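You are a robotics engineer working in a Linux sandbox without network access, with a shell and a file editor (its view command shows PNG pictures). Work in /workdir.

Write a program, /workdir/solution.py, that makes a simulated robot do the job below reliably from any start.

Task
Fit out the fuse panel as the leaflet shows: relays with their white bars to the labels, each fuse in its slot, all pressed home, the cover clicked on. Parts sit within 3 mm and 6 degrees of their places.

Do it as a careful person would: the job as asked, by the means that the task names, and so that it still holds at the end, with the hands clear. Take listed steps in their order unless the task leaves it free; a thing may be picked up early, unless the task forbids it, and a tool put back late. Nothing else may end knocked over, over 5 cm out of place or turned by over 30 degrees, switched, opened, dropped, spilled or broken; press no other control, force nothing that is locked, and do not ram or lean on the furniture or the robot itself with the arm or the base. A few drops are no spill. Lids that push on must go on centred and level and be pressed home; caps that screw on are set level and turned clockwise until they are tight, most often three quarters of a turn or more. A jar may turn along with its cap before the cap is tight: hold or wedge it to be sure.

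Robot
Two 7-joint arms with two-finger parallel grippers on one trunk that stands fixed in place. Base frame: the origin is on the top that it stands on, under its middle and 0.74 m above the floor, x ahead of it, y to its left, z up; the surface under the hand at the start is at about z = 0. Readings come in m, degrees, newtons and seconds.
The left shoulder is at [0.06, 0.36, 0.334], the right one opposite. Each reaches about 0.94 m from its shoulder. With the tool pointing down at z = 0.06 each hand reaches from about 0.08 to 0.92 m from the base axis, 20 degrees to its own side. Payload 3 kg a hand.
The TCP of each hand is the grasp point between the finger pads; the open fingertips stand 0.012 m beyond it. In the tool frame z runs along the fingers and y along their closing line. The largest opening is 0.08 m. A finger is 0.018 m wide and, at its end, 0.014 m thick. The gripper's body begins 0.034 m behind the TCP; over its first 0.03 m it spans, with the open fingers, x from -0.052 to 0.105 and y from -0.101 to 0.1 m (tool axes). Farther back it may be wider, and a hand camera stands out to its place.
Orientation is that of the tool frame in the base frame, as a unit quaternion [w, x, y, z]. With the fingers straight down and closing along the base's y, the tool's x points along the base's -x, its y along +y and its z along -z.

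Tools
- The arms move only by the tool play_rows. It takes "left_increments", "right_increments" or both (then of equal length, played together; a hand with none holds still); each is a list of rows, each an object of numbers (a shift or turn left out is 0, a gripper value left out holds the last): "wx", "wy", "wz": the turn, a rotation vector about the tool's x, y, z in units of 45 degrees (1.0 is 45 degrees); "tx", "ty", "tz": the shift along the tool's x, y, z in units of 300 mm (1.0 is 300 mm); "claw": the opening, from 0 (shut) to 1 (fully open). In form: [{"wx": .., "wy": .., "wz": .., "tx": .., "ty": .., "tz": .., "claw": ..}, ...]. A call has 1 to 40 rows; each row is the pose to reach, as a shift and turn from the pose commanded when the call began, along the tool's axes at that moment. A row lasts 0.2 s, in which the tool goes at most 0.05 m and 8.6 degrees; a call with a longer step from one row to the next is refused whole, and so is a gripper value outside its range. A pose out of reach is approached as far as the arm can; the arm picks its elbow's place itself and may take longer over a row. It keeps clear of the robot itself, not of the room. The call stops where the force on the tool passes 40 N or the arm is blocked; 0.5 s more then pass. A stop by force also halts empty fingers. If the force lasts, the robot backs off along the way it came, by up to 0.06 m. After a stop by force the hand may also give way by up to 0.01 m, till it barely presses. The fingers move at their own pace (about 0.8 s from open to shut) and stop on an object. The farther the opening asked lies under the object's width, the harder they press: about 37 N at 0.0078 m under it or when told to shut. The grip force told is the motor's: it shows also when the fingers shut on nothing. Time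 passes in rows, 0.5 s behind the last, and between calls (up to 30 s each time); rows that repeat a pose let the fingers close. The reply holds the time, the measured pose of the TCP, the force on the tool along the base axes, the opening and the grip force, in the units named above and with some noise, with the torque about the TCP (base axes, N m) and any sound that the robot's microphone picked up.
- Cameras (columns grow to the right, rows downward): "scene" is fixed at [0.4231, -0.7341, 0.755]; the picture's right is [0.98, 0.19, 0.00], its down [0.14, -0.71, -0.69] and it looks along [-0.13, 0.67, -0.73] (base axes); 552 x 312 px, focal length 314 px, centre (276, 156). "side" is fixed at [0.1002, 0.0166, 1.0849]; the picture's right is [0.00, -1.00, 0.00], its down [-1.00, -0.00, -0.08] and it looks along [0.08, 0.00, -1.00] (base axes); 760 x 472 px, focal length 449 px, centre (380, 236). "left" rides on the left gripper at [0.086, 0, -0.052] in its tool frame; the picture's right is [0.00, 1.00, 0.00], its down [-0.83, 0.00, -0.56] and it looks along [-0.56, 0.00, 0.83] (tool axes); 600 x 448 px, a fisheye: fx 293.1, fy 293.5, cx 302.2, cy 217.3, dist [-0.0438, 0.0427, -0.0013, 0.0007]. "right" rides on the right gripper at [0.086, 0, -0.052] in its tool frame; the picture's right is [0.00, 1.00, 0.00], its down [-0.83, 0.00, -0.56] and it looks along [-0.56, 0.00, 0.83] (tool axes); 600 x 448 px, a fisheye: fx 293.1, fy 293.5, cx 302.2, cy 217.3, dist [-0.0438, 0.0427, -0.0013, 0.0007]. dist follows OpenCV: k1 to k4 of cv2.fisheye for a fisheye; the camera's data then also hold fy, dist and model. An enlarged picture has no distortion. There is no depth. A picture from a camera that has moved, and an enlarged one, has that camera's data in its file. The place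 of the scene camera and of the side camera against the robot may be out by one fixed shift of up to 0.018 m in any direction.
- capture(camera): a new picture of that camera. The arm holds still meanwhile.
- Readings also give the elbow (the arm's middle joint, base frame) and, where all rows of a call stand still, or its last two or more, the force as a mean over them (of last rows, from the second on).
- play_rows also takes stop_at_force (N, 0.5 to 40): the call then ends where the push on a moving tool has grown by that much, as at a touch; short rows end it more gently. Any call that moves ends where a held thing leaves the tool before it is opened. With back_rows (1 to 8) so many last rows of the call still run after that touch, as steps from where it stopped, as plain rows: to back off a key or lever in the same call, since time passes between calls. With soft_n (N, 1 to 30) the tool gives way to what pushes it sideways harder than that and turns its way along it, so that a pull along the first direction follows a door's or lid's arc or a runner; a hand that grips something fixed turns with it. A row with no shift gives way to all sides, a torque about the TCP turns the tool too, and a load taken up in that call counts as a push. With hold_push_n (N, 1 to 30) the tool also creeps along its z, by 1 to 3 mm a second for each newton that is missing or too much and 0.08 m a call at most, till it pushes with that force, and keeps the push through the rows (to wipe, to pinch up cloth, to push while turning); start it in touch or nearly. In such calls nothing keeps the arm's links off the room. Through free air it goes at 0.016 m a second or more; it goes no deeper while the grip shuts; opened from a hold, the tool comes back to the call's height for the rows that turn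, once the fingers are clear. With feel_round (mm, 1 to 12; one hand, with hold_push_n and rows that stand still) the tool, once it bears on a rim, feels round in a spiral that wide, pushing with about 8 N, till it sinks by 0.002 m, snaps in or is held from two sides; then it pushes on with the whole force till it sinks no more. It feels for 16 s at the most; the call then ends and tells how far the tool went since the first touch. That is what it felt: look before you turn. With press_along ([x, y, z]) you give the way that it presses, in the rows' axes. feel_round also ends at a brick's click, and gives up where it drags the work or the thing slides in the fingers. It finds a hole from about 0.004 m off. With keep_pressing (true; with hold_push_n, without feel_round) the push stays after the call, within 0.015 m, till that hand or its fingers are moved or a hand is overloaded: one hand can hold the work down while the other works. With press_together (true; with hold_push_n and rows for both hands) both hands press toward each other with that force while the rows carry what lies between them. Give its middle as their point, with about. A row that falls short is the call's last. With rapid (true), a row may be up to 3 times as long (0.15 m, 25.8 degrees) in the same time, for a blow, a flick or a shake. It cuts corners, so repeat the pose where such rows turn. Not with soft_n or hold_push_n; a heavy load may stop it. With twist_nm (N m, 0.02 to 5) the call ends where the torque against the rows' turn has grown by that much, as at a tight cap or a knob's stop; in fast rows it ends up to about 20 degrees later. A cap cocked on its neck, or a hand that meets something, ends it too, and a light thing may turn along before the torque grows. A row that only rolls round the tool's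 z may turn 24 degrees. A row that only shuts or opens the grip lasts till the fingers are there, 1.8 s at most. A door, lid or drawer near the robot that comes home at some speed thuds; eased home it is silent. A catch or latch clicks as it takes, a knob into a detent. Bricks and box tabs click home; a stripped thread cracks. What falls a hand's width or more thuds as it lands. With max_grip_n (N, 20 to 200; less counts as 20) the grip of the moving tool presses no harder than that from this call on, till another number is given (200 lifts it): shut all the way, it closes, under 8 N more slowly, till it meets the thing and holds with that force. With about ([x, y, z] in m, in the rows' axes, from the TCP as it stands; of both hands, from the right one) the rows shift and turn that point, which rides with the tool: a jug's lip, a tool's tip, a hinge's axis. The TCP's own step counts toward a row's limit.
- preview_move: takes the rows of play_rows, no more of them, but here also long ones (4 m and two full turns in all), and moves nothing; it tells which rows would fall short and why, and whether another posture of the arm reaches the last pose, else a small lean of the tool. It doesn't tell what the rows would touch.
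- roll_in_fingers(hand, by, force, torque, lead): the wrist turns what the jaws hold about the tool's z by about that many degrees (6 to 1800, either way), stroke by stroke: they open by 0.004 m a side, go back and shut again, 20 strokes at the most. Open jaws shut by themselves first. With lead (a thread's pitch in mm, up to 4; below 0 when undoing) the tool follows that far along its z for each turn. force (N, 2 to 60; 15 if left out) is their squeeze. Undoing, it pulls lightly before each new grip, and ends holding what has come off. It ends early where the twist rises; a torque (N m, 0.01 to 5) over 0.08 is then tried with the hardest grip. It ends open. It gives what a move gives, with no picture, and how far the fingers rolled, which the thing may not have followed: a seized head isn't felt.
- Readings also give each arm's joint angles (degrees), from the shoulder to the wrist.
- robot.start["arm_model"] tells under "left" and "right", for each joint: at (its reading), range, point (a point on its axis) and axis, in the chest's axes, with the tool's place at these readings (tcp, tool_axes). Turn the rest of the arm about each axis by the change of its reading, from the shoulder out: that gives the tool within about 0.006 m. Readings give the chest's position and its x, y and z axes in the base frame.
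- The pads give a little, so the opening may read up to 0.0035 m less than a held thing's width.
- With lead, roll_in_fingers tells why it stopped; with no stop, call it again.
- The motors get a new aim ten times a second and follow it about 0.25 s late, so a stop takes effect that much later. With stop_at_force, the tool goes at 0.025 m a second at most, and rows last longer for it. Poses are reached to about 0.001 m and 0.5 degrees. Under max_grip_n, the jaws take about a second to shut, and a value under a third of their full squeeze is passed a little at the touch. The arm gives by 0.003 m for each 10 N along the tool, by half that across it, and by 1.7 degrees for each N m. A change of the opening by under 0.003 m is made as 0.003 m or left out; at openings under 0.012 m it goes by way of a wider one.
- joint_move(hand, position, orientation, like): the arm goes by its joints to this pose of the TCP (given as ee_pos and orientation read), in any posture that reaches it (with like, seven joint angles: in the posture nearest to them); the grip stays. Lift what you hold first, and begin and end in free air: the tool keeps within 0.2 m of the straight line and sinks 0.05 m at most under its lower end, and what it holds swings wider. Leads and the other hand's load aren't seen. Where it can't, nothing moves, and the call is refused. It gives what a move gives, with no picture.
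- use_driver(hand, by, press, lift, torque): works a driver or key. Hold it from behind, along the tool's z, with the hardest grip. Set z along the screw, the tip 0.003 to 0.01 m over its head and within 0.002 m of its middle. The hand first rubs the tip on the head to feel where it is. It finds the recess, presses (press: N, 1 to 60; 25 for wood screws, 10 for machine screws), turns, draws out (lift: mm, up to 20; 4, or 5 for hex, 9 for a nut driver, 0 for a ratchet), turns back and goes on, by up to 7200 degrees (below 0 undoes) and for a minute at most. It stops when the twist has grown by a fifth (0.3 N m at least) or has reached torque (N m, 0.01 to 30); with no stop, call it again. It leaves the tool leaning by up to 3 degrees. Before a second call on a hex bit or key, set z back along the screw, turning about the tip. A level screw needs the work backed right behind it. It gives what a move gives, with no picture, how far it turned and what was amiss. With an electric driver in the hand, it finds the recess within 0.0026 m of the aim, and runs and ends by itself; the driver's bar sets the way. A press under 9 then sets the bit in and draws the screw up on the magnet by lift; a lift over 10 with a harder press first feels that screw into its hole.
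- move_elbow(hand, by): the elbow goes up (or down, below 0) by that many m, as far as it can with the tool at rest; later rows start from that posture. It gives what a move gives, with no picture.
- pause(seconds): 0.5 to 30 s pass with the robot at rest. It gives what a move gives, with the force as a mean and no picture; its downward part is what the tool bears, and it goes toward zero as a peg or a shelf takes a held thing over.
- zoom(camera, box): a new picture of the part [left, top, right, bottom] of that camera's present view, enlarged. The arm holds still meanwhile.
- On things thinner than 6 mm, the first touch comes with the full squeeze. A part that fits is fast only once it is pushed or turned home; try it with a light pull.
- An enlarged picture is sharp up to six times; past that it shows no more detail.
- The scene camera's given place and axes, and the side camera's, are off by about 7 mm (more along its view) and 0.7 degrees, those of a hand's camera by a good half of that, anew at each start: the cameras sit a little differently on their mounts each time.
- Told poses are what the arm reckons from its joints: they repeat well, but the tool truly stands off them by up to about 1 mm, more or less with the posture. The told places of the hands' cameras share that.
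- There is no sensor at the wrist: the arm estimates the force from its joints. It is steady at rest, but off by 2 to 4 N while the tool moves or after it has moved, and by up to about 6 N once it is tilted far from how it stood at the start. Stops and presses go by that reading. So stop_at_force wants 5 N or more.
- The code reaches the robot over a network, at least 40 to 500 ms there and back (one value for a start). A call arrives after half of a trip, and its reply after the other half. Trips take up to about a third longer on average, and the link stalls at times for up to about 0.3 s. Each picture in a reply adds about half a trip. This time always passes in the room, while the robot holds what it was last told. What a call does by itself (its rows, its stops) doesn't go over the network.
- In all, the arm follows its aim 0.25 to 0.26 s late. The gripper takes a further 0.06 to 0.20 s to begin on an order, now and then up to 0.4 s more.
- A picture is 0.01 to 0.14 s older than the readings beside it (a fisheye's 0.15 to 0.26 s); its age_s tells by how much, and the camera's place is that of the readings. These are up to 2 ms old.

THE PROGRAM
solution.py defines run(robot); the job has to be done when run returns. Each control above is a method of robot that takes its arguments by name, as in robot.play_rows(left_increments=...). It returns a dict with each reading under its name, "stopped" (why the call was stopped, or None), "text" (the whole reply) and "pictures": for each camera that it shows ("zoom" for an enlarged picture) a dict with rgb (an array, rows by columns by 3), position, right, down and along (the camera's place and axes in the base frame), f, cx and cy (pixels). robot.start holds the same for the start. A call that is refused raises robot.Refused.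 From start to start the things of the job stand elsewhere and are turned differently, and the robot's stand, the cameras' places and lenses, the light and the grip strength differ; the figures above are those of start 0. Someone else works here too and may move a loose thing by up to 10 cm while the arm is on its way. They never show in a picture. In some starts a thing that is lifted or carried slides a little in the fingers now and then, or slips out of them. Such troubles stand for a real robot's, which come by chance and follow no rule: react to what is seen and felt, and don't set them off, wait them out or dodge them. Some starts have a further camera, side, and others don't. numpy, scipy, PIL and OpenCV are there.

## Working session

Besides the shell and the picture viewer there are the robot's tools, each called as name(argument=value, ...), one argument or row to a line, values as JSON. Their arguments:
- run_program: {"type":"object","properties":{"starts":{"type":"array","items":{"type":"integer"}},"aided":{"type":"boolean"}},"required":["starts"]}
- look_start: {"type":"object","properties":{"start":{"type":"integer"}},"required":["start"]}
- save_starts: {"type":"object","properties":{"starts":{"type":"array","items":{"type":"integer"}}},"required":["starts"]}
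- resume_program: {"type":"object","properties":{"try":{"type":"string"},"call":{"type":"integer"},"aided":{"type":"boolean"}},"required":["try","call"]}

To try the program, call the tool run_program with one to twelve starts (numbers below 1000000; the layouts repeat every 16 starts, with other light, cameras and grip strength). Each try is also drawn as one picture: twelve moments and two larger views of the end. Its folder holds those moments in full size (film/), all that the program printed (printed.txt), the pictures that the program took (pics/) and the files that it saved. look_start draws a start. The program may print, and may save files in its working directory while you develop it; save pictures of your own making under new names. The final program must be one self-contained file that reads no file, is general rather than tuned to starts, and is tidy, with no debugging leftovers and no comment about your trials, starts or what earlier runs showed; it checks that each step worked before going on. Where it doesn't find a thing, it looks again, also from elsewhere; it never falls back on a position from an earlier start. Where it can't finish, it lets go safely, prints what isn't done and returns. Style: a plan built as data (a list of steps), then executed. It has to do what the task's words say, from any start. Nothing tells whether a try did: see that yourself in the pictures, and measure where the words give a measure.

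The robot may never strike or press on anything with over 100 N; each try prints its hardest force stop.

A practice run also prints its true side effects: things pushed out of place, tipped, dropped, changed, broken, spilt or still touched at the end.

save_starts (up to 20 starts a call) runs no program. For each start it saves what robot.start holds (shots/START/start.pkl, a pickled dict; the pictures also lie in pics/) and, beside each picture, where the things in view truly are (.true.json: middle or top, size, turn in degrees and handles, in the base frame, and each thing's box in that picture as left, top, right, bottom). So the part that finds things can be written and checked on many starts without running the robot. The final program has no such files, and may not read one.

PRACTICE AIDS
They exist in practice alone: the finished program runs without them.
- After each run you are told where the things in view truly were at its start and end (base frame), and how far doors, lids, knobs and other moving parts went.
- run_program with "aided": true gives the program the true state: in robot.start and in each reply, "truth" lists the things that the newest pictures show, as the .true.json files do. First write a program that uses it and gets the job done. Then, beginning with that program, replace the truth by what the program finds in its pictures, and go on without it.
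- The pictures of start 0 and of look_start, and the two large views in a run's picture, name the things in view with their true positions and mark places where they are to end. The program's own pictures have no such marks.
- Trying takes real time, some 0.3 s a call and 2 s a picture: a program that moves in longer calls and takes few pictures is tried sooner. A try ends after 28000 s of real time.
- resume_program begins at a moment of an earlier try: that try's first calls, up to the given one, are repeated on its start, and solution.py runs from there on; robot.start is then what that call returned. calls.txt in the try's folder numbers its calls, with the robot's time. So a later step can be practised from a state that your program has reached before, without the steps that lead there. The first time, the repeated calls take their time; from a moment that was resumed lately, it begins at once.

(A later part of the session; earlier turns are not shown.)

```bash
cd /workdir && sed -n 1,330p src/60_job.py
```

```text
# ---------------------------------------------------------------- doing the job

HOLDER_SPOTS = [(x * MM, y * MM, 0) for y in (0, 56, -56) for x in (12, -55)]
HANDLE_GRIPS = [(cost, tool_down((0, 0, tip_drop(tilt) + 1.8 * MM), yaw, tilt)) for yaw in (0, 180)
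                for cost, tilt in ((0, 15), (0.15, 0), (0.3, 30), (0.5, -15), (1, 45), (1, -25))]
COVER_SEATS = [COVER_SEAT @ turn("z", yaw) for yaw in (90, -90)]
COVER_BALLS = np.array([(x, y, -21, 26) for x in np.linspace(-82, 82, 5) for y in (-40, 0, 40)]) * MM
PART_BALLS = np.array([[0, 0, -5, 25]]) * MM
NUDGES = np.array([(0, 0, 0), (0, 0, 0), (0, 1, 0), (0, -1, 0), (1, 0, 0), (-1, 0, 0)]) * 0.8 * MM
HOVER, OVER_PANEL = 0.095, 0.075
TOUCH = 7
HARD = 3

# What a hand holds (a part, or None for the cover), its pose in the tool frame, and how it is held.
Hold = namedtuple("Hold", "hand part pose way")
ANYHOW, BY_SIDE, BY_HEAD = range(3)


def cheapest(ways):
    """The way with the least cost, which is its first item; None if there is no possible one."""
    return min((way for way in ways if np.isfinite(way[0])), key=lambda way: way[0], default=None)


class Job:
    """The steps of the job. Each may be called again after it has raised Trouble."""

    def __init__(self, robot):
        self.scene = Scene(robot)
        self.rig = self.scene.rig
        self.hold, self.troubles_with_hold = None, 0
        self.meeting = None
        self.cover_clicked = False

    # ---- looking round

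    def draw_back(self):
        for hand in HANDS:
            x, _, z = self.rig.aim[hand][:3, 3]
            self.rig.slide(hand, raised(self.rig.aim[hand], max(0.36 - z, 0)), 0.045)
            self.rig.slide(hand, shift(min(0.42 - x, 0)) @ self.rig.aim[hand], 0.045)

    def survey(self):
        self.scene.survey()
        self.scene.find_parts(self.scene.survey_views, 12)

    # ---- holding

    def take_hold(self, hold):
        """Note what is held, so that the arm's ways leave room for it."""
        self.hold = hold
        self.rig.load = {hand: np.zeros((0, 4)) for hand in HANDS}
        if hold is not None:
            balls = COVER_BALLS if hold.part is None else PART_BALLS
            self.rig.load[hold.hand] = np.c_[apply(hold.pose, balls[:, :3]), balls[:, 3]]

    def drop_hold(self):
        """Note that the hand is empty, and where its load was last."""
        self.scene.lost_at = self.rig.pose(self.hold.hand) @ self.hold.pose
        self.take_hold(None)

    def check_hold(self):
        hand, part, _, _ = self.hold
        if self.rig.opening(hand) < 4 * MM:
            self.drop_hold()
            raise Trouble(f"{part or 'the cover'} is not in the {hand} hand")

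    def measure_hold(self):
        hand, part, held, _ = self.hold
        self.check_hold()
        self.take_hold(self.hold._replace(pose=self.scene.part_in_hand(hand, part.kind, held)))
        return self.hold.pose

    def carry(self, poses):
        self.check_hold()
        try:
            self.rig.travel(self.hold.hand, poses)
        finally:
            self.check_hold()

    def let_go(self):
        self.rig.grip(self.hold.hand, self.rig.opening(self.hold.hand) + 9 * MM)
        self.drop_hold()

    def effort_down(self, hand, tool, height=HOVER):
        return self.rig.effort(hand, [raised(tool, height), tool])

    def take(self, hand, tool, part, pose, way):
        """From above, grip the thing that rests at `pose`, and lift it."""
        rig, scene = self.rig, self.scene
        try:
            rig.slide(hand, raised(tool, max(0.066 - tool[2, 3] + FINGERTIP, 0.02)), 0.02)
            rig.slide(hand, tool, 0.005, hold=1, stop_at_force=TOUCH)
            if norm(rig.pose(hand)[:3, 3] - tool[:3, 3]) > 2.5 * MM:
                raise Trouble(f"the fingers were stopped short of {part or 'the cover'}")
            rig.grip(hand, 0)
            DEBUG("picked", None, (hand, rig.opening(hand)))
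            held = inv(rig.pose(hand)) @ pose
            if part is None:
                scene.cover = None
            else:
                scene.loose.remove(part)
                across = apply(held, part.kind.corners)[:, 1]
                held = shift(y=-(across.max() + across.min()) / 2) @ held
            self.take_hold(Hold(hand, part, held, way))
            self.troubles_with_hold = 0
        finally:
            rig.slide(hand, raised(tool, HOVER), 0.014)
        self.check_hold()

    # ---- choosing a hand and a grasp

    def seats(self, kind, slot, held):
        """The tool's poses that have a part, held at `held`, home in its slot."""
        return [self.scene.panel @ slot @ kind.seat @ way @ inv(held) for way in kind.turns]

    def best_seat(self, hand, kind, slot, held):
        """The cost and index of the easiest of those poses; the camera should look over empty slots."""
        costs = []
        for tool in self.seats(kind, slot, held):
            behind = apply(tool, [23 * MM, 0, 13 * MM])
            taken = any(norm(part.pose[:3, 3] - behind) < 10 * MM for part in self.scene.seated)
            costs.append(self.effort_down(hand, tool, OVER_PANEL) + 0.4 * taken)
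        return min(costs), int(np.argmin(costs))

    def ways_to_pass(self, part, slot):
        """The costs, hands and grasps that easily take a part straight to the other hand."""
        for grasp in grasps(part, self.scene.boxes(part), True)[:1]:
            held = inv(head_grasp(inv(grasp.tool) @ part.pose))
            seating = {hand: self.best_seat(OTHER[hand], part.kind, slot, held)[0] for hand in HANDS}
            for hand in HANDS:
                taking = grasp.cost + part.setbacks[hand, BY_SIDE] + self.effort_down(hand, grasp.tool)
                if grasp.cost < 1.2 and taking < 2.5 and seating[hand] <= min(seating.values()) + 1.2:
                    yield taking + seating[hand], part, hand, grasp

    def way_to_lift(self, part, more_boxes=()):
        """The cost, hand and grasp for taking a part up anyhow."""
        ways, tried = [], []
        doubt = MM * sum(part.setbacks[hand, ANYHOW] for hand in HANDS)
        boxes = [*self.scene.boxes(part), *more_boxes]
        for grasp in grasps(part, grown(boxes, min(doubt, 1.4 * MM)), False) or grasps(part, boxes, False):
            if len(tried) > 14 or any(grasp.cost > way[0] for way in ways):
                break
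            if not any(np.allclose(grasp.tool[:3, :3], other, atol=0.01) for other in tried):
                tried.append(grasp.tool[:3, :3])
                ways += [(grasp.cost + self.effort_down(hand, grasp.tool) + part.setbacks[hand, ANYHOW], hand, grasp)
                         for hand in HANDS]
        return cheapest(ways)

    def lifting_cost(self, part, more_boxes=()):
        way = self.way_to_lift(part, more_boxes)
        return np.inf if way is None else way[0]

    def way_to_drag(self, part):
        """The cost, hand, tool's pose and shift for drawing a part away, with the cost of lifting it there."""
        boxes, start = self.scene.boxes(part), part.pose
        floor = apply(start, part.kind.corners)[:, 2].min()
        starts = sorted(((cost + self.effort_down(hand, tool), cost, hand, tool)
                         for cost, tool in touches(part, boxes) for hand in HANDS), key=lambda way: way[0])
        ways = []
        for pull in pulls(part, boxes):
            part.pose = shift(*pull) @ start
            lifting = min(self.lifting_cost(part), 9 - 20 * norm(pull)) + 5 * norm(pull)
            part.pose = start
            for least, cost, hand, tool in starts[:12]:
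                tools = np.array([shift(*pull * share) @ tool for share in np.linspace(0, 1, 12)])
                if all(lifting + least < way[0] for way in ways) and clearance(tools, 0, boxes, floor).min() > MM:
                    effort = self.rig.effort(hand, [raised(tool, HOVER), tool, tools[-1]])
                    ways.append((lifting + cost + effort, hand, tool, pull))
        return cheapest(ways)

    # ---- picking up and laying down

    def hover(self, part, hand, tool, opening):
        """Go above a pose of the tool at a part, and look again; gives the pose that fits what is seen."""
        rig, scene = self.rig, self.scene
        rig.travel(hand, [raised(tool, HOVER), tool])
        rig.grip(hand, opening)
        in_part = inv(part.pose) @ tool
        if not scene.look_again(hand, part):
            scene.loose.remove(part)
            scene.lost_at = part.pose
            raise Trouble(f"{part} isn't where it was")
        tool, floor = part.pose @ in_part, apply(part.pose, part.kind.corners)[:, 2].min()
        for other in scene.loose:
            if other is not part and clearance(tool[None], opening, other.boxes(), floor)[0] < 5 * MM:
                scene.look_again(hand, other)
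        if clearance(tool[None], opening, scene.boxes(part), floor)[0] < 0:
            raise Trouble(f"{part} lies nearer to its neighbours than it seemed")
        return tool

    def pick(self, part, hand, grasp, way):
        part.setbacks[hand, way] += 1
        tool = self.hover(part, hand, grasp.tool, grasp.opening)
        self.take(hand, tool, part, part.pose, way)
        part.setbacks[hand, way] -= 1

    def drag(self, part, hand, tool, pull):
        """Draw a part along, with shut fingers pressed on its top."""
        rig, scene = self.rig, self.scene
        part.drags += 1
        tool = self.hover(part, hand, tool, 0)
        rig.slide(hand, raised(tool, 0.03), 0.02)
        rig.slide(hand, raised(tool, 4 * MM), 0.005, stop_at_force=TOUCH)
        rig.slide(hand, raised(rig.aim[hand], -6.5 * MM), 0.001, hold=2)
        DEBUG("drag", None, (rig.force(hand), rig.pose(hand)[2, 3] - tool[2, 3]))
        rig.slide(hand, shift(*pull) @ rig.aim[hand], 0.004, hold=1, stop_at_force=3 * TOUCH)
        DEBUG("drag", None, (rig.force(hand), rig.pose(hand)[:3, 3] - tool[:3, 3]))
        rig.slide(hand, raised(rig.aim[hand], HOVER), 0.014)
        self.find_again(part, part.pose[:3, 3] + pull, hand)

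    def find_again(self, part, place, hand):
        """List a part anew that this hand has left at that place."""
        scene = self.scene
        scene.loose = [other for other in scene.loose if other is not part]
        found = scene.identify(self.rig.look(hand, place, 0.045), place, [part.kind], 14 * MM)
        if found is None:
            scene.lost_at = shift(*place)
            raise Trouble(f"{part} isn't seen where it was left")
        part.pose, part.setbacks = found.pose, Counter()
        scene.loose.append(part)

    def poses_to_lay_a_part(self):
        """The tool's poses that have the held part lying on a free spot of the holder, the best first."""
        hand, part, held, _ = self.hold
        opening = self.rig.opening(hand) + 9 * MM
        spots = [spot for spot in apply(self.scene.holder, HOLDER_SPOTS)
                 if all(norm(other.pose[:2, 3] - spot[:2]) > 0.052 for other in self.scene.loose)]
        for (_, tilt), spot, yaw in itertools.product(laying_tilts(part.kind, held)[:12], spots,
                                                      (90 * SIDE[hand], -90 * SIDE[hand], 180)):
            R = tool_down((0, 0, 0), 0, tilt) @ rotation_of(held)
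            tool = part.kind.resting(spot, HOLDER_TOP, spun(R, yaw - heading(-R[:3, 2]))) @ inv(held)
            tool = raised(tool, max(0.3 * MM, HOLDER_TOP + MM - apply(tool, finger_points(opening))[:, 2].min()))
            if clearance(tool[None], opening, self.scene.boxes(), HOLDER_TOP)[0] > 3 * MM:
                yield tool

    def lay_down(self):
        """Lay what is held on the holder: a part on its side, the cover on its rim."""
        rig, scene = self.rig, self.scene
        hand, part, held, _ = self.hold
        tools = (self.poses_to_lay_a_part() if part else
                 [raised(scene.holder, COVER_TOP - MM) @ turn("z", yaw) @ inv(held) for yaw in (90, -90, 0, 180)])
        tool = next((tool for tool in tools if self.effort_down(hand, tool) < 2), None)
        if tool is None:
            raise Trouble("there is no room on the holder")
        self.carry([raised(tool, HOVER), tool])
        try:
            rig.slide(hand, raised(tool, 0.025), 0.02)
            rig.slide(hand, tool, 0.003, hold=1, stop_at_force=TOUCH)
            self.check_hold()
            self.let_go()
        finally:
            rig.slide(hand, raised(tool, HOVER), 0.02)
        if part:
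            self.find_again(part, (tool @ held)[:3, 3], hand)

    def free(self, part):
        """Lay a part on the holder; where that is hard, move a neighbour there or draw the part into the open."""
        way = self.way_to_lift(part)
        if way is None or way[0] > HARD:
            for other in self.scene.loose:
                close = other is not part and norm(other.pose[:3, 3] - part.pose[:3, 3]) < 0.06
                other_way = close and self.way_to_lift(other)
                if other_way and other_way[0] <= HARD:
                    part, way = other, other_way
                    break
            else:
                dragging = self.way_to_drag(part)
                if dragging and (way is None or dragging[0] + 1 + 2 * part.drags < way[0]):
                    DEBUG("restage", None, ("the DRA " + str(part)[4:], dragging[1], dragging[0], dragging[3], way and way[0]))
                    return self.drag(part, *dragging[1:])
        if way is None:
            raise Trouble(f"{part} can't be taken")
        DEBUG("restage", None, (str(part), way[1], way[0], way[2].cost))
        self.pick(part, *way[1:], ANYHOW)
        self.lay_down()

    def clear_the_panels_edge(self):
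        """Move the parts that the filled panel would be in the way of."""
        full = placed(self.scene.panel, FULL_PANEL.boxes)

        def hemmed_in(part):
            return (near(full, part.pose[:3, 3], 0.13)
                    and self.lifting_cost(part, full) > max(min(self.lifting_cost(part), HARD) + 0.3, 2))

        if self.hold is not None:
            self.lay_down()
        for _ in range(6):
            self.scene.find_all_parts()
            part = next(filter(hemmed_in, self.scene.loose), None)
            if part is None:
                break
            self.free(part)

    def fetch(self, kind, colour, slot):
        """Take up a part so that it can be passed on."""
        for _ in range(5):
            self.scene.find_all_parts()
            parts = [part for part in self.scene.loose if part.kind is kind and part.colour == colour]
            way = cheapest(way for part in parts for way in self.ways_to_pass(part, slot))
            if way is not None:
                DEBUG("direct", None, (str(way[1]), way[2], way[0], way[3].cost))
                return self.pick(*way[1:], BY_SIDE)
            self.free(min(parts, key=lambda part: sum(part.setbacks.values())))
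        raise Trouble(f"no {colour} {kind.name} lies so that it can be passed on")

    # ---- passing from hand to hand

    def meeting_place(self):
        """Where the hands meet: low over the holder if they can, else near it."""
        def cost(place):
            poses = {hand: tool_down(place, 90 * SIDE[hand], -45) for hand in HANDS}
            efforts = [self.rig.effort(hand, [pose @ shift(z=-0.08), pose]) for hand, pose in poses.items()]
            return 2 * norm(place[:2] - [x, y]) + sum(efforts)

        if self.meeting is None:
            x, y = self.scene.holder[:2, 3]
            self.meeting = min((np.array([x + ahead, across, 0.135]) for ahead in (0.02, 0.07)
                                for across in (y, y - 0.05, y + 0.05, y / 2, 0)), key=cost)
        return self.meeting

    def hold_out(self):
        """Offer the held part's head to the other hand; gives that hand's pose in the part's frame."""
        rig = self.rig
        giver, part, held, _ = self.hold
        offer = tool_down(self.meeting_place(), -90 * SIDE[giver], -45) @ inv(head_grasp(held)) @ inv(held)
        self.carry([offer @ shift(z=-0.09), offer])
        rig.slide(giver, offer)
        held = self.measure_hold()
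        fingers = apply(inv(held), finger_points(rig.opening(giver)))
        beside = np.abs(fingers @ head_grasp(held)[:3, 0]) < 13 * MM
```

```bash
cd /workdir && sed -n 331,640p src/60_job.py
```

```text
        tips = max([*fingers[beside, 2] + 2.3 * MM, -2 * MM])
        if tips > part.kind.half[2] - 6 * MM or abs(rig.opening(giver) - 2 * part.kind.half[0]) > 3 * MM:
            self.take_hold(self.hold._replace(way=ANYHOW))
            raise Trouble(f"{part} sits badly in the {giver} hand")
        return head_grasp(held, tips + FINGERTIP)

    def pass_over(self):
        """The other hand takes the part by its head."""
        rig, grasp = self.rig, self.hold_out()
        giver, part, held, _ = self.hold
        taker, width = OTHER[giver], 2 * part.kind.half[0]
        tool = rig.pose(giver) @ held @ grasp
        rig.grip(taker, width + 13 * MM)
        rig.travel(taker, [tool @ shift(z=-0.07), tool], make_room=False)
        try:
            rig.slide(taker, tool @ shift(z=-0.03), 0.02, hold=1)
            self.check_hold()
            pose, roll = self.scene.part_on_offer(taker, part.kind, tool @ inv(grasp))
            grasp = inv(roll) @ grasp
            tool = pose @ grasp
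            rig.slide(taker, tool, 0.005, hold=1, stop_at_force=TOUCH)
            self.check_hold()
            if norm(rig.pose(taker)[:3, 3] - tool[:3, 3]) > 2.5 * MM:
                raise Trouble(f"the {taker} hand was stopped short of {part}")
            if abs(rig.grip(taker, 0) - width) > 3 * MM:
                rig.grip(taker, width + 13 * MM)
                raise Trouble(f"the {taker} hand missed {part}")
        except Trouble:
            rig.slide(taker, tool @ shift(z=-0.1), 0.02)
            raise
        DEBUG("took", None, (rig.opening(taker), rig.force(taker), rig.force(giver)))
        rig.grip(giver, width + 13 * MM)
        self.take_hold(Hold(taker, part, inv(grasp), BY_HEAD))
        rig.slide(giver, rig.aim[giver] @ shift(z=-0.1), 0.02)
        self.check_hold()

    # ---- pressing home

    def enter(self, hand, home, travel):
        """Line the tool up above `home`, and lower it a little past where its load enters, `travel` above home.

        Gives the aim for home, making up for what the arm falls short, or None if the load doesn't enter.
        """
        rig, above = self.rig, raised(home, travel + 3 * MM)
        rig.slide(hand, above, 0.006, hold=2)
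        self.check_hold()
        off = (above - rig.pose(hand))[:2, 3]
        if not alike(above, rig.pose(hand), 4 * MM, 3):
            raise Trouble(f"the {hand} arm falls short of its place over the panel")
        if norm(off) > 0.25 * MM:
            home = shift(*off) @ home
            rig.slide(hand, shift(*off) @ above, hold=2)
        rig.slide(hand, raised(home, travel - 5.5 * MM), 0.002, hold=2)
        self.check_hold()
        depth = home[2, 3] + travel - rig.pose(hand)[2, 3]
        DEBUG("entry", None, (off, depth, rig.force(hand), rig.read["stopped"]))
        return home if depth > 2.2 * MM else None

    def push(self, hand, home, step=2 * MM):
        """Push ever harder, by aiming below `home`, until a snap is heard; then ease off. Tells whether it was."""
        rig, snaps = self.rig, self.rig.snaps
        for beyond in (8.5 * MM, 12 * MM, 16 * MM):
            stopped = rig.slide(hand, raised(home, -beyond), step, hold=3)["stopped"]
            DEBUG("push", None, (rig.force(hand), rig.pose(hand)[2, 3] - home[2, 3], rig.snaps - snaps, stopped))
            if stopped or rig.snaps > snaps:
                break
        rig.slide(hand, raised(home, rig.pose(hand)[2, 3] - home[2, 3]), 0.004)
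        return rig.snaps > snaps

    def press_on(self, top):
        """Press with shut fingers on a top that will have this pose when home; tells whether a snap was heard."""
        rig = self.rig
        ways = [(cost, tool_down(raised(top, tip_drop(tilt))[:3, 3], heading(top[:3, 1]) + yaw + more, tilt))
                for cost, yaw, tilt in ((0, 0, 0), (0.5, 90, 0), (1, 0, 20), (1, 0, -20)) for more in (0, 180)]
        way = cheapest((cost + self.effort_down(hand, tool, 0.06), hand, tool) for cost, tool in ways for hand in HANDS)
        if way is None:
            raise Trouble("no hand can press there")
        _, hand, home = way
        rig.travel(hand, [raised(home, 0.06), home])
        rig.grip(hand, 0)
        rig.slide(hand, raised(home, 15 * MM), 0.015)
        snapped = self.push(hand, home) or self.push(hand, home, 4 * MM)
        rig.slide(hand, raised(home, OVER_PANEL), 0.015)
        return snapped

    def line_up(self, slot, way, nudge):
        """Look at the held part and its slot from just above; the tool's pose that will have it home."""
        hand, part, held, _ = self.hold
        kind = part.kind
        self.rig.slide(hand, raised(self.seats(kind, slot, held)[way], kind.travel + 0.024), 0.015, hold=1)
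        held = self.measure_hold()
        tool = self.seats(kind, slot, held)[way]
        boxes = placed(self.scene.panel, PANEL_BOXES) + [other.boxes()[0] for other in self.scene.seated]
        if clearance(tool[None], self.rig.opening(hand) + 5 * MM, boxes, 0)[0] < 0:
            self.take_hold(self.hold._replace(way=ANYHOW))
            raise Trouble(f"{part} has slid too far in the {hand} hand")
        seen = self.scene.slot_seen(hand, slot, placed(held, kind.shape.boxes))
        return shift(*apply(seen @ kind.seat, kind.tips + nudge) - apply(tool @ held, kind.tips)) @ tool

    def insert(self, slot):
        """Push the part that is held by its head into its slot, and let go."""
        rig, scene = self.rig, self.scene
        hand, part, held, _ = self.hold
        kind, seat, snaps = part.kind, scene.panel @ slot @ part.kind.seat, rig.snaps
        _, way = self.best_seat(hand, kind, slot, held)
        tool = self.seats(kind, slot, held)[way]
        self.carry([raised(tool, OVER_PANEL), tool])
        try:
            homes = (self.enter(hand, self.line_up(slot, way, nudge), kind.travel) for nudge in NUDGES)
            home = next((home for home in homes if home is not None), None)
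            if home is None:
                raise Trouble(f"{part} doesn't enter its slot")
            if not self.push(hand, home):
                off = inv(seat) @ rig.pose(hand) @ self.measure_hold()
                if norm(off[:2, 3]) > 3.5 * MM or off[2, 3] > kind.travel - 2.5 * MM:
                    raise Trouble(f"{part} didn't go into its slot")
            self.let_go()
        except Trouble:
            if self.hold is not None and self.hold.way == BY_HEAD and self.troubles_with_hold:
                rig.unreached[hand].append(tool)
            raise
        finally:
            rig.slide(hand, raised(rig.aim[hand], 0.03), 0.01)
            rig.slide(hand, raised(tool, OVER_PANEL), 0.02)
        height = scene.height_in_slot(rig.look(hand, seat[:3, 3], 0.03), kind, slot)
        if height is None and rig.snaps == snaps:
            raise Trouble(f"{part} isn't seen in its slot")
        part.pose, part.home = seat, rig.snaps > snaps and (height is None or height < 3 * MM)
        scene.seated.append(part)
        scene.lost_at = None

    def press_home(self, part, slot):
        """Press on a part that stands in its slot. It is home if it snaps, or is seen to be low enough."""
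        if not self.press_on(part.pose @ shift(z=part.kind.half[2])):
            heights = (self.scene.height_in_slot(view, part.kind, slot)
                       for view in self.scene.close_ups(part.pose[:3, 3], 0.03, 3))
            if not any(height is not None and height < 2.5 * MM for height in heights):
                raise Trouble(f"{part} doesn't go home")
        part.home = True

    def part_in(self, kind, colour, slot):
        """The part in this slot, if any; one that was lost over it may have dropped in."""
        scene, seat = self.scene, self.scene.panel @ slot @ kind.seat
        part = next((part for part in scene.seated if np.allclose(part.pose, seat)), None)
        if part is None and scene.lost_at is not None and norm((scene.lost_at - seat)[:2, 3]) < 0.02:
            if any(scene.height_in_slot(view, kind, slot) is not None for view in scene.close_ups(seat[:3, 3], 0.04, 2)):
                part, scene.lost_at = Part(kind, seat, colour), None
                scene.seated.append(part)
        return part

    def fit(self, kind, colour, slot):
        if self.hold is not None and self.hold.way == ANYHOW:
            self.lay_down()
        if self.hold is None and self.part_in(kind, colour, slot) is None:
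            self.fetch(kind, colour, slot)
        if self.hold is not None:
            if self.hold.way == BY_SIDE:
                self.pass_over()
            self.insert(slot)
        part = self.part_in(kind, colour, slot)
        if not part.home:
            self.press_home(part, slot)

    # ---- the cover

    def cover_seat(self, hand, held):
        """The cost and the cover's pose in the panel's frame for the easier way round."""
        return min(((self.effort_down(hand, self.scene.panel @ seat @ inv(held), OVER_PANEL), seat)
                    for seat in COVER_SEATS), key=lambda way: way[0])

    def take_the_cover(self, hand, grip):
        rig, scene = self.rig, self.scene
        rig.travel(hand, [raised(scene.cover @ grip, HOVER), scene.cover @ grip])
        rig.grip(hand, 2 * HANDLE[1][1] + 20 * MM)
        scene.lost_at, scene.cover = scene.cover, scene.cover_near(rig.look(hand), scene.cover)
        if scene.cover is None or not alike(scene.cover, scene.lost_at, 0.02, 12):
            raise Trouble("the cover isn't where it was")
        self.take(hand, scene.cover @ grip, None, scene.cover, ANYHOW)

    def fetch_the_cover(self):
        """Take the cover by its handle; by way of the holder where no hand can both take it and put it on."""
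        scene = self.scene
        for detour in (3, np.inf):
            scene.locate_the_cover()
            ways = []
            for hand, (cost, grip) in itertools.product(HANDS, HANDLE_GRIPS):
                tool = scene.cover @ grip
                if clearance(tool[None], 0.04, scene.boxes(COVER_BOXES), 0)[0] > 5 * MM:
                    seating = self.cover_seat(hand, inv(grip))[0]
                    ways.append((cost + self.effort_down(hand, tool) + min(seating, detour), seating, hand, grip))
            if cheapest(ways) is None:
                raise Trouble("the cover can't be taken")
            cost, seating, hand, grip = cheapest(ways)
            DEBUG("direct", None, ("the cov er", hand, cost, np.degrees(np.arcsin(grip[2, 0])), seating))
            self.take_the_cover(hand, grip)
            if seating <= detour:
                return
            self.lay_down()

    def line_up_the_cover(self, seat, height, nudge):
        """Look at the held cover and the panel from this height; the tool's pose that will have it home."""
        hand, _, held, _ = self.hold
        self.rig.slide(hand, raised(self.scene.panel @ seat @ inv(held), height), 0.01, hold=2)
        self.check_hold()
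        held, panel = self.scene.cover_over_panel(hand, held)
        self.take_hold(self.hold._replace(pose=held))
        return levelled(panel @ shift(*1.5 * nudge), panel[2, 3]) @ seat @ inv(held)

    def put_the_cover_on(self):
        rig, snaps = self.rig, self.rig.snaps
        hand, _, held, _ = self.hold
        _, seat = self.cover_seat(hand, held)
        tool = self.scene.panel @ seat @ inv(held)
        self.carry([raised(tool, OVER_PANEL), tool])
        try:
            self.line_up_the_cover(seat, 0.045, NUDGES[0])
            homes = (self.enter(hand, self.line_up_the_cover(seat, 0.016, nudge), COVER_TRAVEL) for nudge in NUDGES)
            home = next((home for home in homes if home is not None), None)
            if home is None:
                raise Trouble("the cover doesn't go over the panel's edge")
            self.push(hand, home)
            self.let_go()
            self.cover_clicked = rig.snaps > snaps
        except Trouble:
            if self.hold is not None and self.troubles_with_hold:
                rig.unreached[hand].append(tool)
            raise
        finally:
            rig.slide(hand, raised(rig.aim[hand], 0.03), 0.01)
            rig.slide(hand, raised(tool, HOVER), 0.02)

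    def cover_is_on(self):
        self.scene.locate_the_cover()
        return any(alike(self.scene.cover, self.scene.panel @ seat, 9 * MM, 3) for seat in COVER_SEATS)

    def close(self):
        if self.hold is None and not self.cover_is_on():
            self.fetch_the_cover()
        if self.hold is not None:
            self.put_the_cover_on()
        if not self.cover_is_on():
            raise Trouble("the cover doesn't sit on the panel")
        if not self.cover_clicked:
            self.cover_clicked = self.press_on(self.scene.panel @ COVER_SEATS[0] @ shift(z=2 * HANDLE[1][2]))
        if not self.cover_clicked:
            self.fetch_the_cover()
            raise Trouble("the cover didn't click")

    # ---- between and after the steps

    def recover(self):
        """After trouble: a thing that has given trouble twice is laid down, to be taken afresh."""
        if self.hold is not None:
            self.rig.call("pause", seconds=0.5)
            self.check_hold()
            self.troubles_with_hold += 1
            self.rig.park(OTHER[self.hold.hand])
            if self.troubles_with_hold > 1:
                self.lay_down()

    def clear_hands(self):
        if not all([self.rig.park(hand) for hand in HANDS]):
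            raise Trouble("an arm has no way out")

    def let_go_safely(self):
        """Lay what is held on the holder, or else on what is under it, and take the hands away."""
        if self.hold is not None:
            attempt("lay down", self.lay_down)
        if self.hold is not None:
            hand, above = self.hold.hand, self.rig.aim[self.hold.hand]
            self.rig.slide(hand, raised(above, FINGERTIP - above[2, 3]), 0.01, stop_at_force=TOUCH)
            self.let_go()
            self.rig.slide(hand, above, 0.02)
        self.clear_hands()


Step = namedtuple("Step", "name action arguments")
PLAN = ([Step("draw the hands back", Job.draw_back, ()),
         Step("find the things", Job.survey, ()),
         Step("clear the panel's edge", Job.clear_the_panels_edge, ())]
        + [Step(f"fit the {colour} {kind.name}", Job.fit, (kind, colour, slot)) for kind, colour, slot in FITTINGS]
        + [Step("put the cover on", Job.close, ()),
           Step("clear the hands", Job.clear_hands, ())])
ATTEMPTS = 10


def attempt(name, action, *arguments):
    """Run an action; tells whether it worked."""
    try:
        action(*arguments)
    except Trouble as trouble:
        DEBUG("trouble", None, f"{name}: {trouble}")
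        print(f"{name}: {trouble}")
        return False
    return True


def run(robot):
    job = Job(robot)
    for k, step in enumerate(PLAN):
        DEBUG("step", None, step.name, job)
        for _ in range(ATTEMPTS):
            if attempt(step.name, step.action, job, *step.arguments):
                break
            attempt("recover", job.recover)
        else:
            attempt("let go", job.let_go_safely)
            print("Not done:", "; ".join(left.name for left in PLAN[k:]))
            return
    print("The panel is fitted out and closed.")
```

```bash
cd /workdir && cat src/50_scene.py
```

```text
# ---------------------------------------------------------------- finding the things

OVERVIEWS = [[(0.36, y) for y in (0.40, 0.13, -0.40, -0.13)],
             [(0.25, 0.27), (0.42, 0.0), (0.42, 0.45), (0.25, -0.27), (0.42, -0.5)],
             [(0.42, 0.27), (0.22, 0.1), (0.42, -0.27), (0.22, -0.1)]]
LEVEL = [5 * MM, 5 * MM, MM, 0.2, 0.2, 3]
OUTLOOKS = [(180, 34), (180, 12), (90, 15), (-90, 15), (0, 20), (135, 25), (-135, 25), (45, 20), (-45, 20)]


class Scene:
    """What is known of the things on the table, and the looking that keeps it up to date."""

    def __init__(self, robot):
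        self.rig = Rig(robot, self.boxes)
        self.panel = self.holder = self.cover = None
        self.surroundings, self.clutter = UNSEEN_ROOM, []
        self.loose, self.seated = [], []
        self.survey_views, self.false_spots, self.lost_at = [], [], None
        self.overviews_taken = 0

    def boxes(self, without=None):
        boxes = ROBOT_POST + ARM_FEET + self.surroundings + self.clutter
        for T, own in ((self.panel, PANEL_BOXES), (self.holder, HOLDER.boxes), (self.cover, COVER_BOXES)):
            boxes = boxes + (placed(T, own) if T is not None and own is not without else [])
        return boxes + [b for part in self.loose + self.seated if part is not without for b in part.boxes()]

    def blockers(self, view, without=None):
        return grown(view.hand_boxes, 1.5 * MM) + grown(self.boxes(without), -0.5 * MM)

    def overviews(self):
        """Whole pictures from above, each time from other places."""
        views = []
        for x, y in OVERVIEWS[self.overviews_taken % len(OVERVIEWS)]:
            hand = "left" if y >= 0 else "right"
            self.rig.park(OTHER[hand])
            try:
                self.rig.travel(hand, [looking_at(np.array([x, y, 0]), 180, 34, 0.43)])
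            except Trouble as trouble:
                print("No overview from here:", trouble)
                continue
            views.append(self.rig.look(hand))
        self.overviews_taken += 1
        if not views:
            raise Trouble("no overview could be taken")
        return views

    def sees(self, hand, target, radius):
        """Whether the hand's camera has a steep and open view of the place."""
        camera = self.rig.camera(hand)
        way = camera.eye - target
        if not 0.15 < norm(way) < 0.55 or way[2] < 0.82 * norm(way):
            return False
        around = target + grid(0.7 * radius, 0.7 * radius)
        other = self.rig.balls(OTHER[hand], self.rig.joints(OTHER[hand])[None])[0]
        blockers = self.rig.hand_boxes() + [(shift(*ball[:3]), np.full(3, ball[3])) for ball in other[UPPER_ARM:PALM]]
        return camera.shows(camera.pixels(around), 12).all() and not hidden(blockers, camera.eye, around).any()

    def outlooks(self, target, radius):
        """Bring a camera to bear on a place, from ever other sides; gives the hand each time."""
        hands = sorted(HANDS, key=lambda hand: -SIDE[hand] * target[1])
        yield from [hand for hand in hands if self.sees(hand, target, radius)][:1]
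        for yaw, tilt in OUTLOOKS:
            pose = looking_at(target, yaw, tilt, 0.36)
            for hand in hands:
                if norm(self.rig.camera(hand).eye - (pose @ CAMERA_MOUNT)[:3, 3]) < 0.08:
                    break
                if self.rig.effort(hand, [pose]) < 1.3:
                    try:
                        self.rig.travel(hand, [pose])
                    except Trouble:
                        continue
                    if self.sees(hand, target, radius / 4):
                        yield hand
                    break

    def close_ups(self, target, radius, most):
        """Enlarged pictures of a place, one after another, from different sides."""
        return (self.rig.look(hand, target, radius) for hand in itertools.islice(self.outlooks(target, radius), most))

    # ---- the large things

    def find_the_panel(self, views):
        guesses = [raised(T, PANEL_TOP) @ turn("z", yaw) for T in grey_rectangles(views) for yaw in (90, -90)]
        light = mosaic(views, PANEL_TOP)[..., 0]

        def label_contrast(T):
            lines = apply(T, [[(x, y, 0) for y in np.linspace(-0.08, 0.08, 30)] for x in (-0.046, -0.02)])
            values = sample(light, (lines[..., 1::-1] - CHART[0, 0, ::-1]) / CELL)
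            return np.median(values[0] - values[1])

        for T in sorted(guesses, key=lambda T: abs(label_contrast(T @ turn("z", 180))) - label_contrast(T))[:3]:
            for view in self.close_ups(T[:3, 3], 0.13, 2):
                share, pose = find_panel(view, PANEL, T, 18 * MM, view.hand_boxes)
                DEBUG("find_panel", view, (share, T[:3, 3]), PANEL, pose, view.hand_boxes)
                if share > 0.8:
                    return pose
        raise Trouble("the panel was not found")

    def calibrate(self, panel):
        """Look at the panel from all round with each hand, and work out how the cameras sit."""
        seen = []
        for hand in HANDS:
            self.rig.park(OTHER[hand])
            for yaws in ((180, 150, -150), (90, 120), (0, 45), (-90, -120)):
                poses = (looking_at(panel[:3, 3], yaw * SIDE[hand], tilt, 0.25) for yaw in yaws for tilt in (5, 30))
                pose = next((pose for pose in poses if self.rig.effort(hand, [pose]) < 1.3), None)
                if pose is None:
                    continue
                try:
                    self.rig.travel(hand, [pose])
                except Trouble:
                    continue
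                view = self.rig.look(hand, panel[:3, 3], 0.115)
                share, found = find_panel(view, PANEL, panel, 20 * MM, view.hand_boxes)
                if share > 0.8:
                    seen.append((hand, view.told, inv(view.camera) @ found))
            if sum(h == hand for h, _, _ in seen) < 2:
                raise Trouble(f"the {hand} camera has too few views of the panel")

        def unpack(v):
            level = shift(v[0], v[1], PANEL_TOP) @ turn("z", np.degrees(v[2]))
            return level, dict(zip(HANDS, v[3:15].reshape(2, 6))), dict(zip(HANDS, v[15:].reshape(2, 3)))

        def misses(v):
            level, fixes, offsets = unpack(v)
            views = [untwist(inv(shift(*offsets[h]) @ level) @ told @ twist(fixes[h]) @ found) for h, told, found in seen]
            return np.r_[np.ravel(views / np.repeat([0.5 * MM, 0.003], 3)),
                         v[3:15] / np.tile(np.repeat([5 * MM, 0.008], 3), 2), v[15:] / (0.7 * MM)]

        guess = np.r_[panel[:2, 3], np.radians(heading(panel[:3, 0])), np.zeros(18)]
        self.panel, fixes, _ = unpack(least_squares(misses, guess, loss="soft_l1", x_scale=MM).x)
        self.rig.camera_fix = {hand: twist(fixes[hand]) for hand in HANDS}

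    def find_the_holder(self, views):
        for T in wooden_rectangles(views):
            for view in self.close_ups(T[:3, 3], 0.14, 3):
                poses = [T @ turn("z", yaw + more) for yaw in range(0, 360, 90) for more in np.arange(-6, 6.1, 1.5)]
                share, pose = match(view, HOLDER, poses, grid(16 * MM, 2 * MM), LEVEL, view.hand_boxes)
                DEBUG("holder", view, (share, untwist(inv(T) @ pose)), HOLDER, pose, view.hand_boxes)
                if share > 0.6:
                    self.holder = levelled(pose, HOLDER_TOP)
                    return
        if self.holder is None:
            raise Trouble("the holder was not found")

    def cover_near(self, view, T):
        """The cover's pose if it is seen near T; it may also rest on something, or lean on it."""
        blockers = grown(view.hand_boxes, MM)
        poses = [spun(T, yaw) for yaw in np.arange(-6, 6.1, 1.5)]
        fits = [match(view, COVER, poses, grid(16 * MM, 2 * MM), LEVEL, blockers)]
        if fits[0][0] < 0.8:
            poses = [spun(pose, yaw) for pose in [T] + tipped(T, (8, 16, 24)) for yaw in range(-12, 13, 4)]
            fits.append(match_aloft(view, COVER, poses, 0.04, blockers, 5))
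            for doubt, angle in ((16 * MM, 4), (6 * MM, 1.5)):
                pose = fits[-1][1]
                fits.append(match_aloft(view, COVER, [pose] + tipped(pose, [angle]), doubt, blockers, 5))
        share, pose = best_of(fits)
        DEBUG("cover", view, ([f[0] for f in fits], pose[:3, 3], untwist(inv(T) @ pose)), COVER, pose, blockers)
        return pose if share > 0.65 else None

    def find_the_cover(self, guesses):
        for T in guesses:
            for view in self.close_ups(T[:3, 3], 0.16, 3):
                self.cover = self.cover_near(view, T)
                if self.cover is not None:
                    return True
        return False

    def search_for_the_cover(self, views):
        guesses = [raised(T, self.level_at(T[:3, 3]) + COVER_TOP) for T in grey_rectangles(views)]
        if not self.find_the_cover(sorted(guesses, key=lambda T: norm(T[:2, 3] - self.panel[:2, 3]) < 0.06)[:4]):
            raise Trouble("the cover was not found")

    def locate_the_cover(self):
        """Find the cover if its place isn't known: first round where it was left or lost, then all over the table."""
        if self.cover is None:
            level = self.level_at(self.lost_at[:3, 3]) + COVER_TOP
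            if not self.find_the_cover([levelled(self.lost_at, min(level, self.lost_at[2, 3]))]):
                self.search_for_the_cover(self.overviews())

    def survey(self):
        """Find the panel, calibrate the cameras on it, and find the other large things."""
        self.survey_views += self.overviews()
        views = self.survey_views
        if self.panel is None:
            self.calibrate(self.find_the_panel(views))
        for view in views:
            view.camera = view.told @ self.rig.camera_fix[view.hand]
        self.find_the_holder(views)
        self.search_for_the_cover(views)
        self.surroundings = (placed(shift(*self.panel[:2, 3]), ROOM_ROUND_PANEL) + leaflet_boxes(views)
                             + tray_boxes(views))
        self.clutter = clutter_boxes(oddness(views, self.boxes()))

    # ---- the parts

    def tops(self):
        """The boxes on which a part may lie, other than the table."""
        things = ((self.holder, HOLDER.boxes), (self.panel, PANEL_BOXES), (self.cover, COVER_BOXES))
        return [placed(T, boxes)[0] for T, boxes in things if T is not None]

    def level_at(self, place):
        """The height of what a part would lie on at this place."""
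        return max([middle[2, 3] + half[2] for middle, half in self.tops()
                    if distance_to([(middle, half)], np.r_[place[:2], middle[2, 3]]) < 0], default=0.0)

    def identify(self, view, place, kinds, reach):
        """The part that lies within reach of this place, if one is seen: on its side, else anyhow, else leaning."""
        level = self.level_at(place)
        blockers = near(self.blockers(view), np.r_[place[:2], level], 0.06) + view.hand_boxes

        def resting(kind, place, rests, reach):
            poses = [kind.resting(place, level, turn("z", yaw) @ rest) for rest in rests for yaw in range(0, 360, 6)]
            return (*match(view, kind.shape, poses, grid(reach, MM), None, blockers), kind)

        def leaning(kind, T):
            T = shift(*(view.eye - T[:3, 3]) / norm(view.eye - T[:3, 3]) * 12 * MM) @ T
            poses = [spun(pose, yaw) for pose in [T] + tipped(T, (15, 30, 45)) for yaw in (-12, 0, 12)]
            _, T = match_aloft(view, kind.shape, poses, 16 * MM, blockers, 6)
            share, T = match_aloft(view, kind.shape, [T] + tipped(T, (5, 10)), 6 * MM, blockers, 6)
            return share - 0.12, T, kind

        fits = [resting(kind, place, kind.rests[:1], reach) for kind in kinds]
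        if best_of(fits)[0] < 0.78:
            fits += [resting(kind, place, kind.rests[1:], reach) for kind in kinds]
        if 0.28 < best_of(fits)[0] < 0.78:
            _, pose, kind = best_of(fits)
            fits.append(resting(kind, pose[:3, 3], kind.rests, 6 * MM))
        if 0.28 < best_of(fits)[0] < 0.7:
            fits += [leaning(kind, pose) for _, pose, kind in sorted(fits, key=lambda fit: -fit[0])[:3]]
        share, pose, kind = best_of(fits)
        DEBUG("identify", view, ([(round(f[0], 2), f[2].name[0]) for f in fits], pose[:3, 3].round(3).tolist(), colour_of(view, kind, pose, blockers)), kind, pose, blockers)
        return Part(kind, pose, colour_of(view, kind, pose, blockers)) if share > 0.55 else None

    def examine(self, place, kinds):
        """Look closely at a place, from other sides too while it isn't clear, and list the part that lies there."""
        middle = np.r_[place[:2], self.level_at(place) + 8 * MM]
        for k, view in enumerate(self.close_ups(middle, 0.048, 4)):
            part = self.identify(view, place, kinds, 17 * MM)
            if part is None and (k or not hidden(self.boxes(), view.eye, middle + grid(0.02, 0.02)).any()):
                break
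            if part is not None and part.colour is not None:
                if all(norm(part.pose[:3, 3] - other.pose[:3, 3]) > 12 * MM for other in self.loose + self.seated):
                    self.loose.append(part)
                    return
                break
        self.false_spots.append(place[:2])

    def stock(self):
        return Counter((part.kind, part.colour) for part in self.loose + self.seated)

    def missing(self):
        return list(WANTED - self.stock())

    def likely_places(self, views):
        """The odd spots in these pictures, the likeliest for a missing part first."""
        spots = [(merit - 0.25 * (top is not None), place) for top in [None] + self.tops()
                 for merit, place in odd_spots(oddness(views, self.boxes(), top))]
        if self.lost_at is not None:
            spots += [(0.15, place[:2]) for place in self.lost_at[:3, 3] + grid(0.03, 0.03)]

        def doubt(spot):
            merit, place = spot
            if self.lost_at is None:
                astray = max(0, abs(place[1] - self.holder[1, 3] + 0.1) - 0.4)
            else:
                astray = min(norm(place - self.lost_at[:2, 3]), 0.4)
            return 2 * astray + 0.4 * sum(norm(place - other) < 0.02 for other in self.false_spots) - merit

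        return [place for _, place in sorted(spots, key=doubt)
                if distance_to(self.surroundings[:len(ROOM_ROUND_PANEL)], np.r_[place, 0.01]) > 0.02]

    def find_parts(self, views, spare):
        """Examine odd spots until all the parts are listed, but at most `spare` more than parts are missing."""
        surplus = self.stock() - WANTED
        self.loose = [part for part in self.loose if (part.kind, part.colour) not in surplus]
        places, count = self.likely_places(views), sum((WANTED - self.stock()).values())
        for place in sorted(places[:count], key=lambda place: place[1]) + places[count:count + spare]:
            kinds = [kind for kind in (FUSE, RELAY) if any(kind is wanted for wanted, _ in self.missing())]
            if kinds and all(distance_to(part.boxes(), np.r_[place, part.pose[2, 3]]) > 5 * MM for part in self.loose):
                self.examine(place, kinds)

    def find_all_parts(self):
        """Look for the parts that are missing: first round where one was lost, then all over the table."""
        if self.missing() and self.lost_at is not None:
            for hand in itertools.islice(self.outlooks(np.r_[self.lost_at[:2, 3], 0.02], 0.1), 2):
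                self.find_parts([self.rig.look(hand)], 1)
                if not self.missing():
                    break
        if self.missing():
            views = self.overviews()
            self.find_the_holder(views)
            self.find_parts(views, 10)
        if self.missing():
            raise Trouble("not found: " + ", ".join(f"a {colour} {kind.name}" for kind, colour in self.missing()))
        self.lost_at = None

    # ---- close looks from where a hand is

    def look_again(self, hand, part):
        """Bring a resting part's pose up to date; tells whether it was seen where it should be."""
        view = self.rig.look(hand, apply(part.pose, [0, 0, -5 * MM]), 0.036)
        blockers = self.blockers(view, part)
        share, pose = match(view, part.kind.shape, [spun(part.pose, yaw) for yaw in range(-9, 10, 3)],
                            grid(6 * MM, 0.6 * MM), None, blockers)
        DEBUG("hover", view, (share, untwist(inv(part.pose) @ pose)), part.kind, pose, blockers)
        if share < 0.5 or colour_of(view, part.kind, pose, blockers) not in (None, part.colour):
            return False
        part.pose = spun(shift(*(pose - part.pose)[:2, 3]) @ part.pose, heading((pose @ inv(part.pose))[:3, 0]))
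        return True

    def in_hand(self, view, shape, held, rolls, step):
        """The share of edges found and a held thing's pose; it may have slid on the pads and turned between them."""
        blockers = grown(view.hand_boxes, 0.5 * MM)

        def fit(held, rolls, pitches, doubt):
            poses = [view.tool @ spun(held, pitch * step, "y") @ roll for pitch in pitches for roll in rolls]
            share, pose = match_aloft(view, shape, poses, doubt, blockers)
            return share, inv(view.tool) @ pose

        fits = [fit(held, rolls[:1], range(-2, 3), 4 * MM)]
        if fits[0][0] < 0.8:
            _, rough = fit(held, rolls, np.arange(-10, 11) * 1.7, 12 * MM)
            fits.append(fit(rough, rolls, range(-2, 3), 4 * MM))
        DEBUG("in_hand", view, ([f[0] for f in fits], untwist(inv(held) @ best_of(fits)[1])), shape, view.tool @ best_of(fits)[1], blockers)
        return best_of(fits)

    def part_in_hand(self, hand, kind, held):
        """A held part's pose in the tool frame."""
        view = self.rig.look(hand, apply(self.rig.pose(hand) @ held, [0, 0, -6 * MM]), 0.034)
        share, held = self.in_hand(view, kind.shape, held, kind.rolls if abs(held[2, 2]) < 0.7 else kind.rolls[:1], 3)
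        if share < 0.55:
            raise Trouble(f"the {kind.name} can't be made out in the {hand} hand")
        return held

    def part_on_offer(self, hand, kind, pose):
        """The pose of the part that the other hand holds out, and by how much it is rolled against `pose`."""
        view = self.rig.look(hand, apply(pose, [0, 0, -3 * MM]), 0.032)
        blockers = grown(view.hand_boxes, MM)
        fits = [(*match_aloft(view, kind.shape, [pose @ roll], 6 * MM, blockers), roll) for roll in kind.rolls]
        share, found, roll = best_of(fits)
        DEBUG("taker", view, ([f[0] for f in fits], untwist(inv(pose @ roll) @ found)), kind, found, blockers)
        if share < 0.6:
            raise Trouble(f"the {hand} hand can't make out the {kind.name}")
        return found, roll

    def slot_seen(self, hand, slot, carried):
        """A slot's pose as this hand's camera has it, looking past the carried boxes."""
        view = self.rig.look(hand, (self.panel @ slot)[:3, 3], 0.062)
        parts = [part.boxes()[0] for part in self.seated + self.loose]
        blockers = grown(view.hand_boxes + placed(view.tool, carried) + parts, 1.5 * MM)
        share, panel = find_panel(view, PANEL, self.panel, 4 * MM, blockers)
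        DEBUG("panel", view, (share, untwist(inv(self.panel @ slot) @ panel @ slot)), PANEL, panel, blockers)
        if share < 0.6:
            raise Trouble("the slot can't be made out")
        return panel @ slot

    def height_in_slot(self, view, kind, slot):
        """How far a part stands above its seat in this slot; None if no such part is seen there."""
        seat = self.panel @ slot @ kind.seat
        blockers = [b for b in self.blockers(view) if norm(b[0][:3, 3] - seat[:3, 3]) > 0.02]
        poses = [raised(seat, height) for height in np.arange(-2, 12) * MM]
        share, pose = match(view, kind.shape, poses, grid(2 * MM, 0.5 * MM), [MM, MM, 3 * MM, 1, 1, 1], blockers)
        DEBUG("in_slot", view, (share, untwist(inv(seat) @ pose)), kind, pose, blockers)
        return pose[2, 3] - seat[2, 3] if share > 0.6 else None

    def cover_over_panel(self, hand, held):
        """The held cover's pose in the tool frame, and the panel's pose as seen through it."""
        view = self.rig.look(hand)
        share, held = self.in_hand(view, COVER, held, [np.eye(4)], 1.5)
        if share < 0.55:
            raise Trouble("the cover can't be made out in the hand")
        blockers = grown(view.hand_boxes + placed(view.tool @ held, [HANDLE]), MM)
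        share, panel = find_panel(view, FULL_PANEL, self.panel, 4 * MM, blockers)
        DEBUG("cover_panel", view, (share, untwist(inv(self.panel) @ panel)), FULL_PANEL, panel, blockers)
        return held, panel if share > 0.45 else self.panel
```

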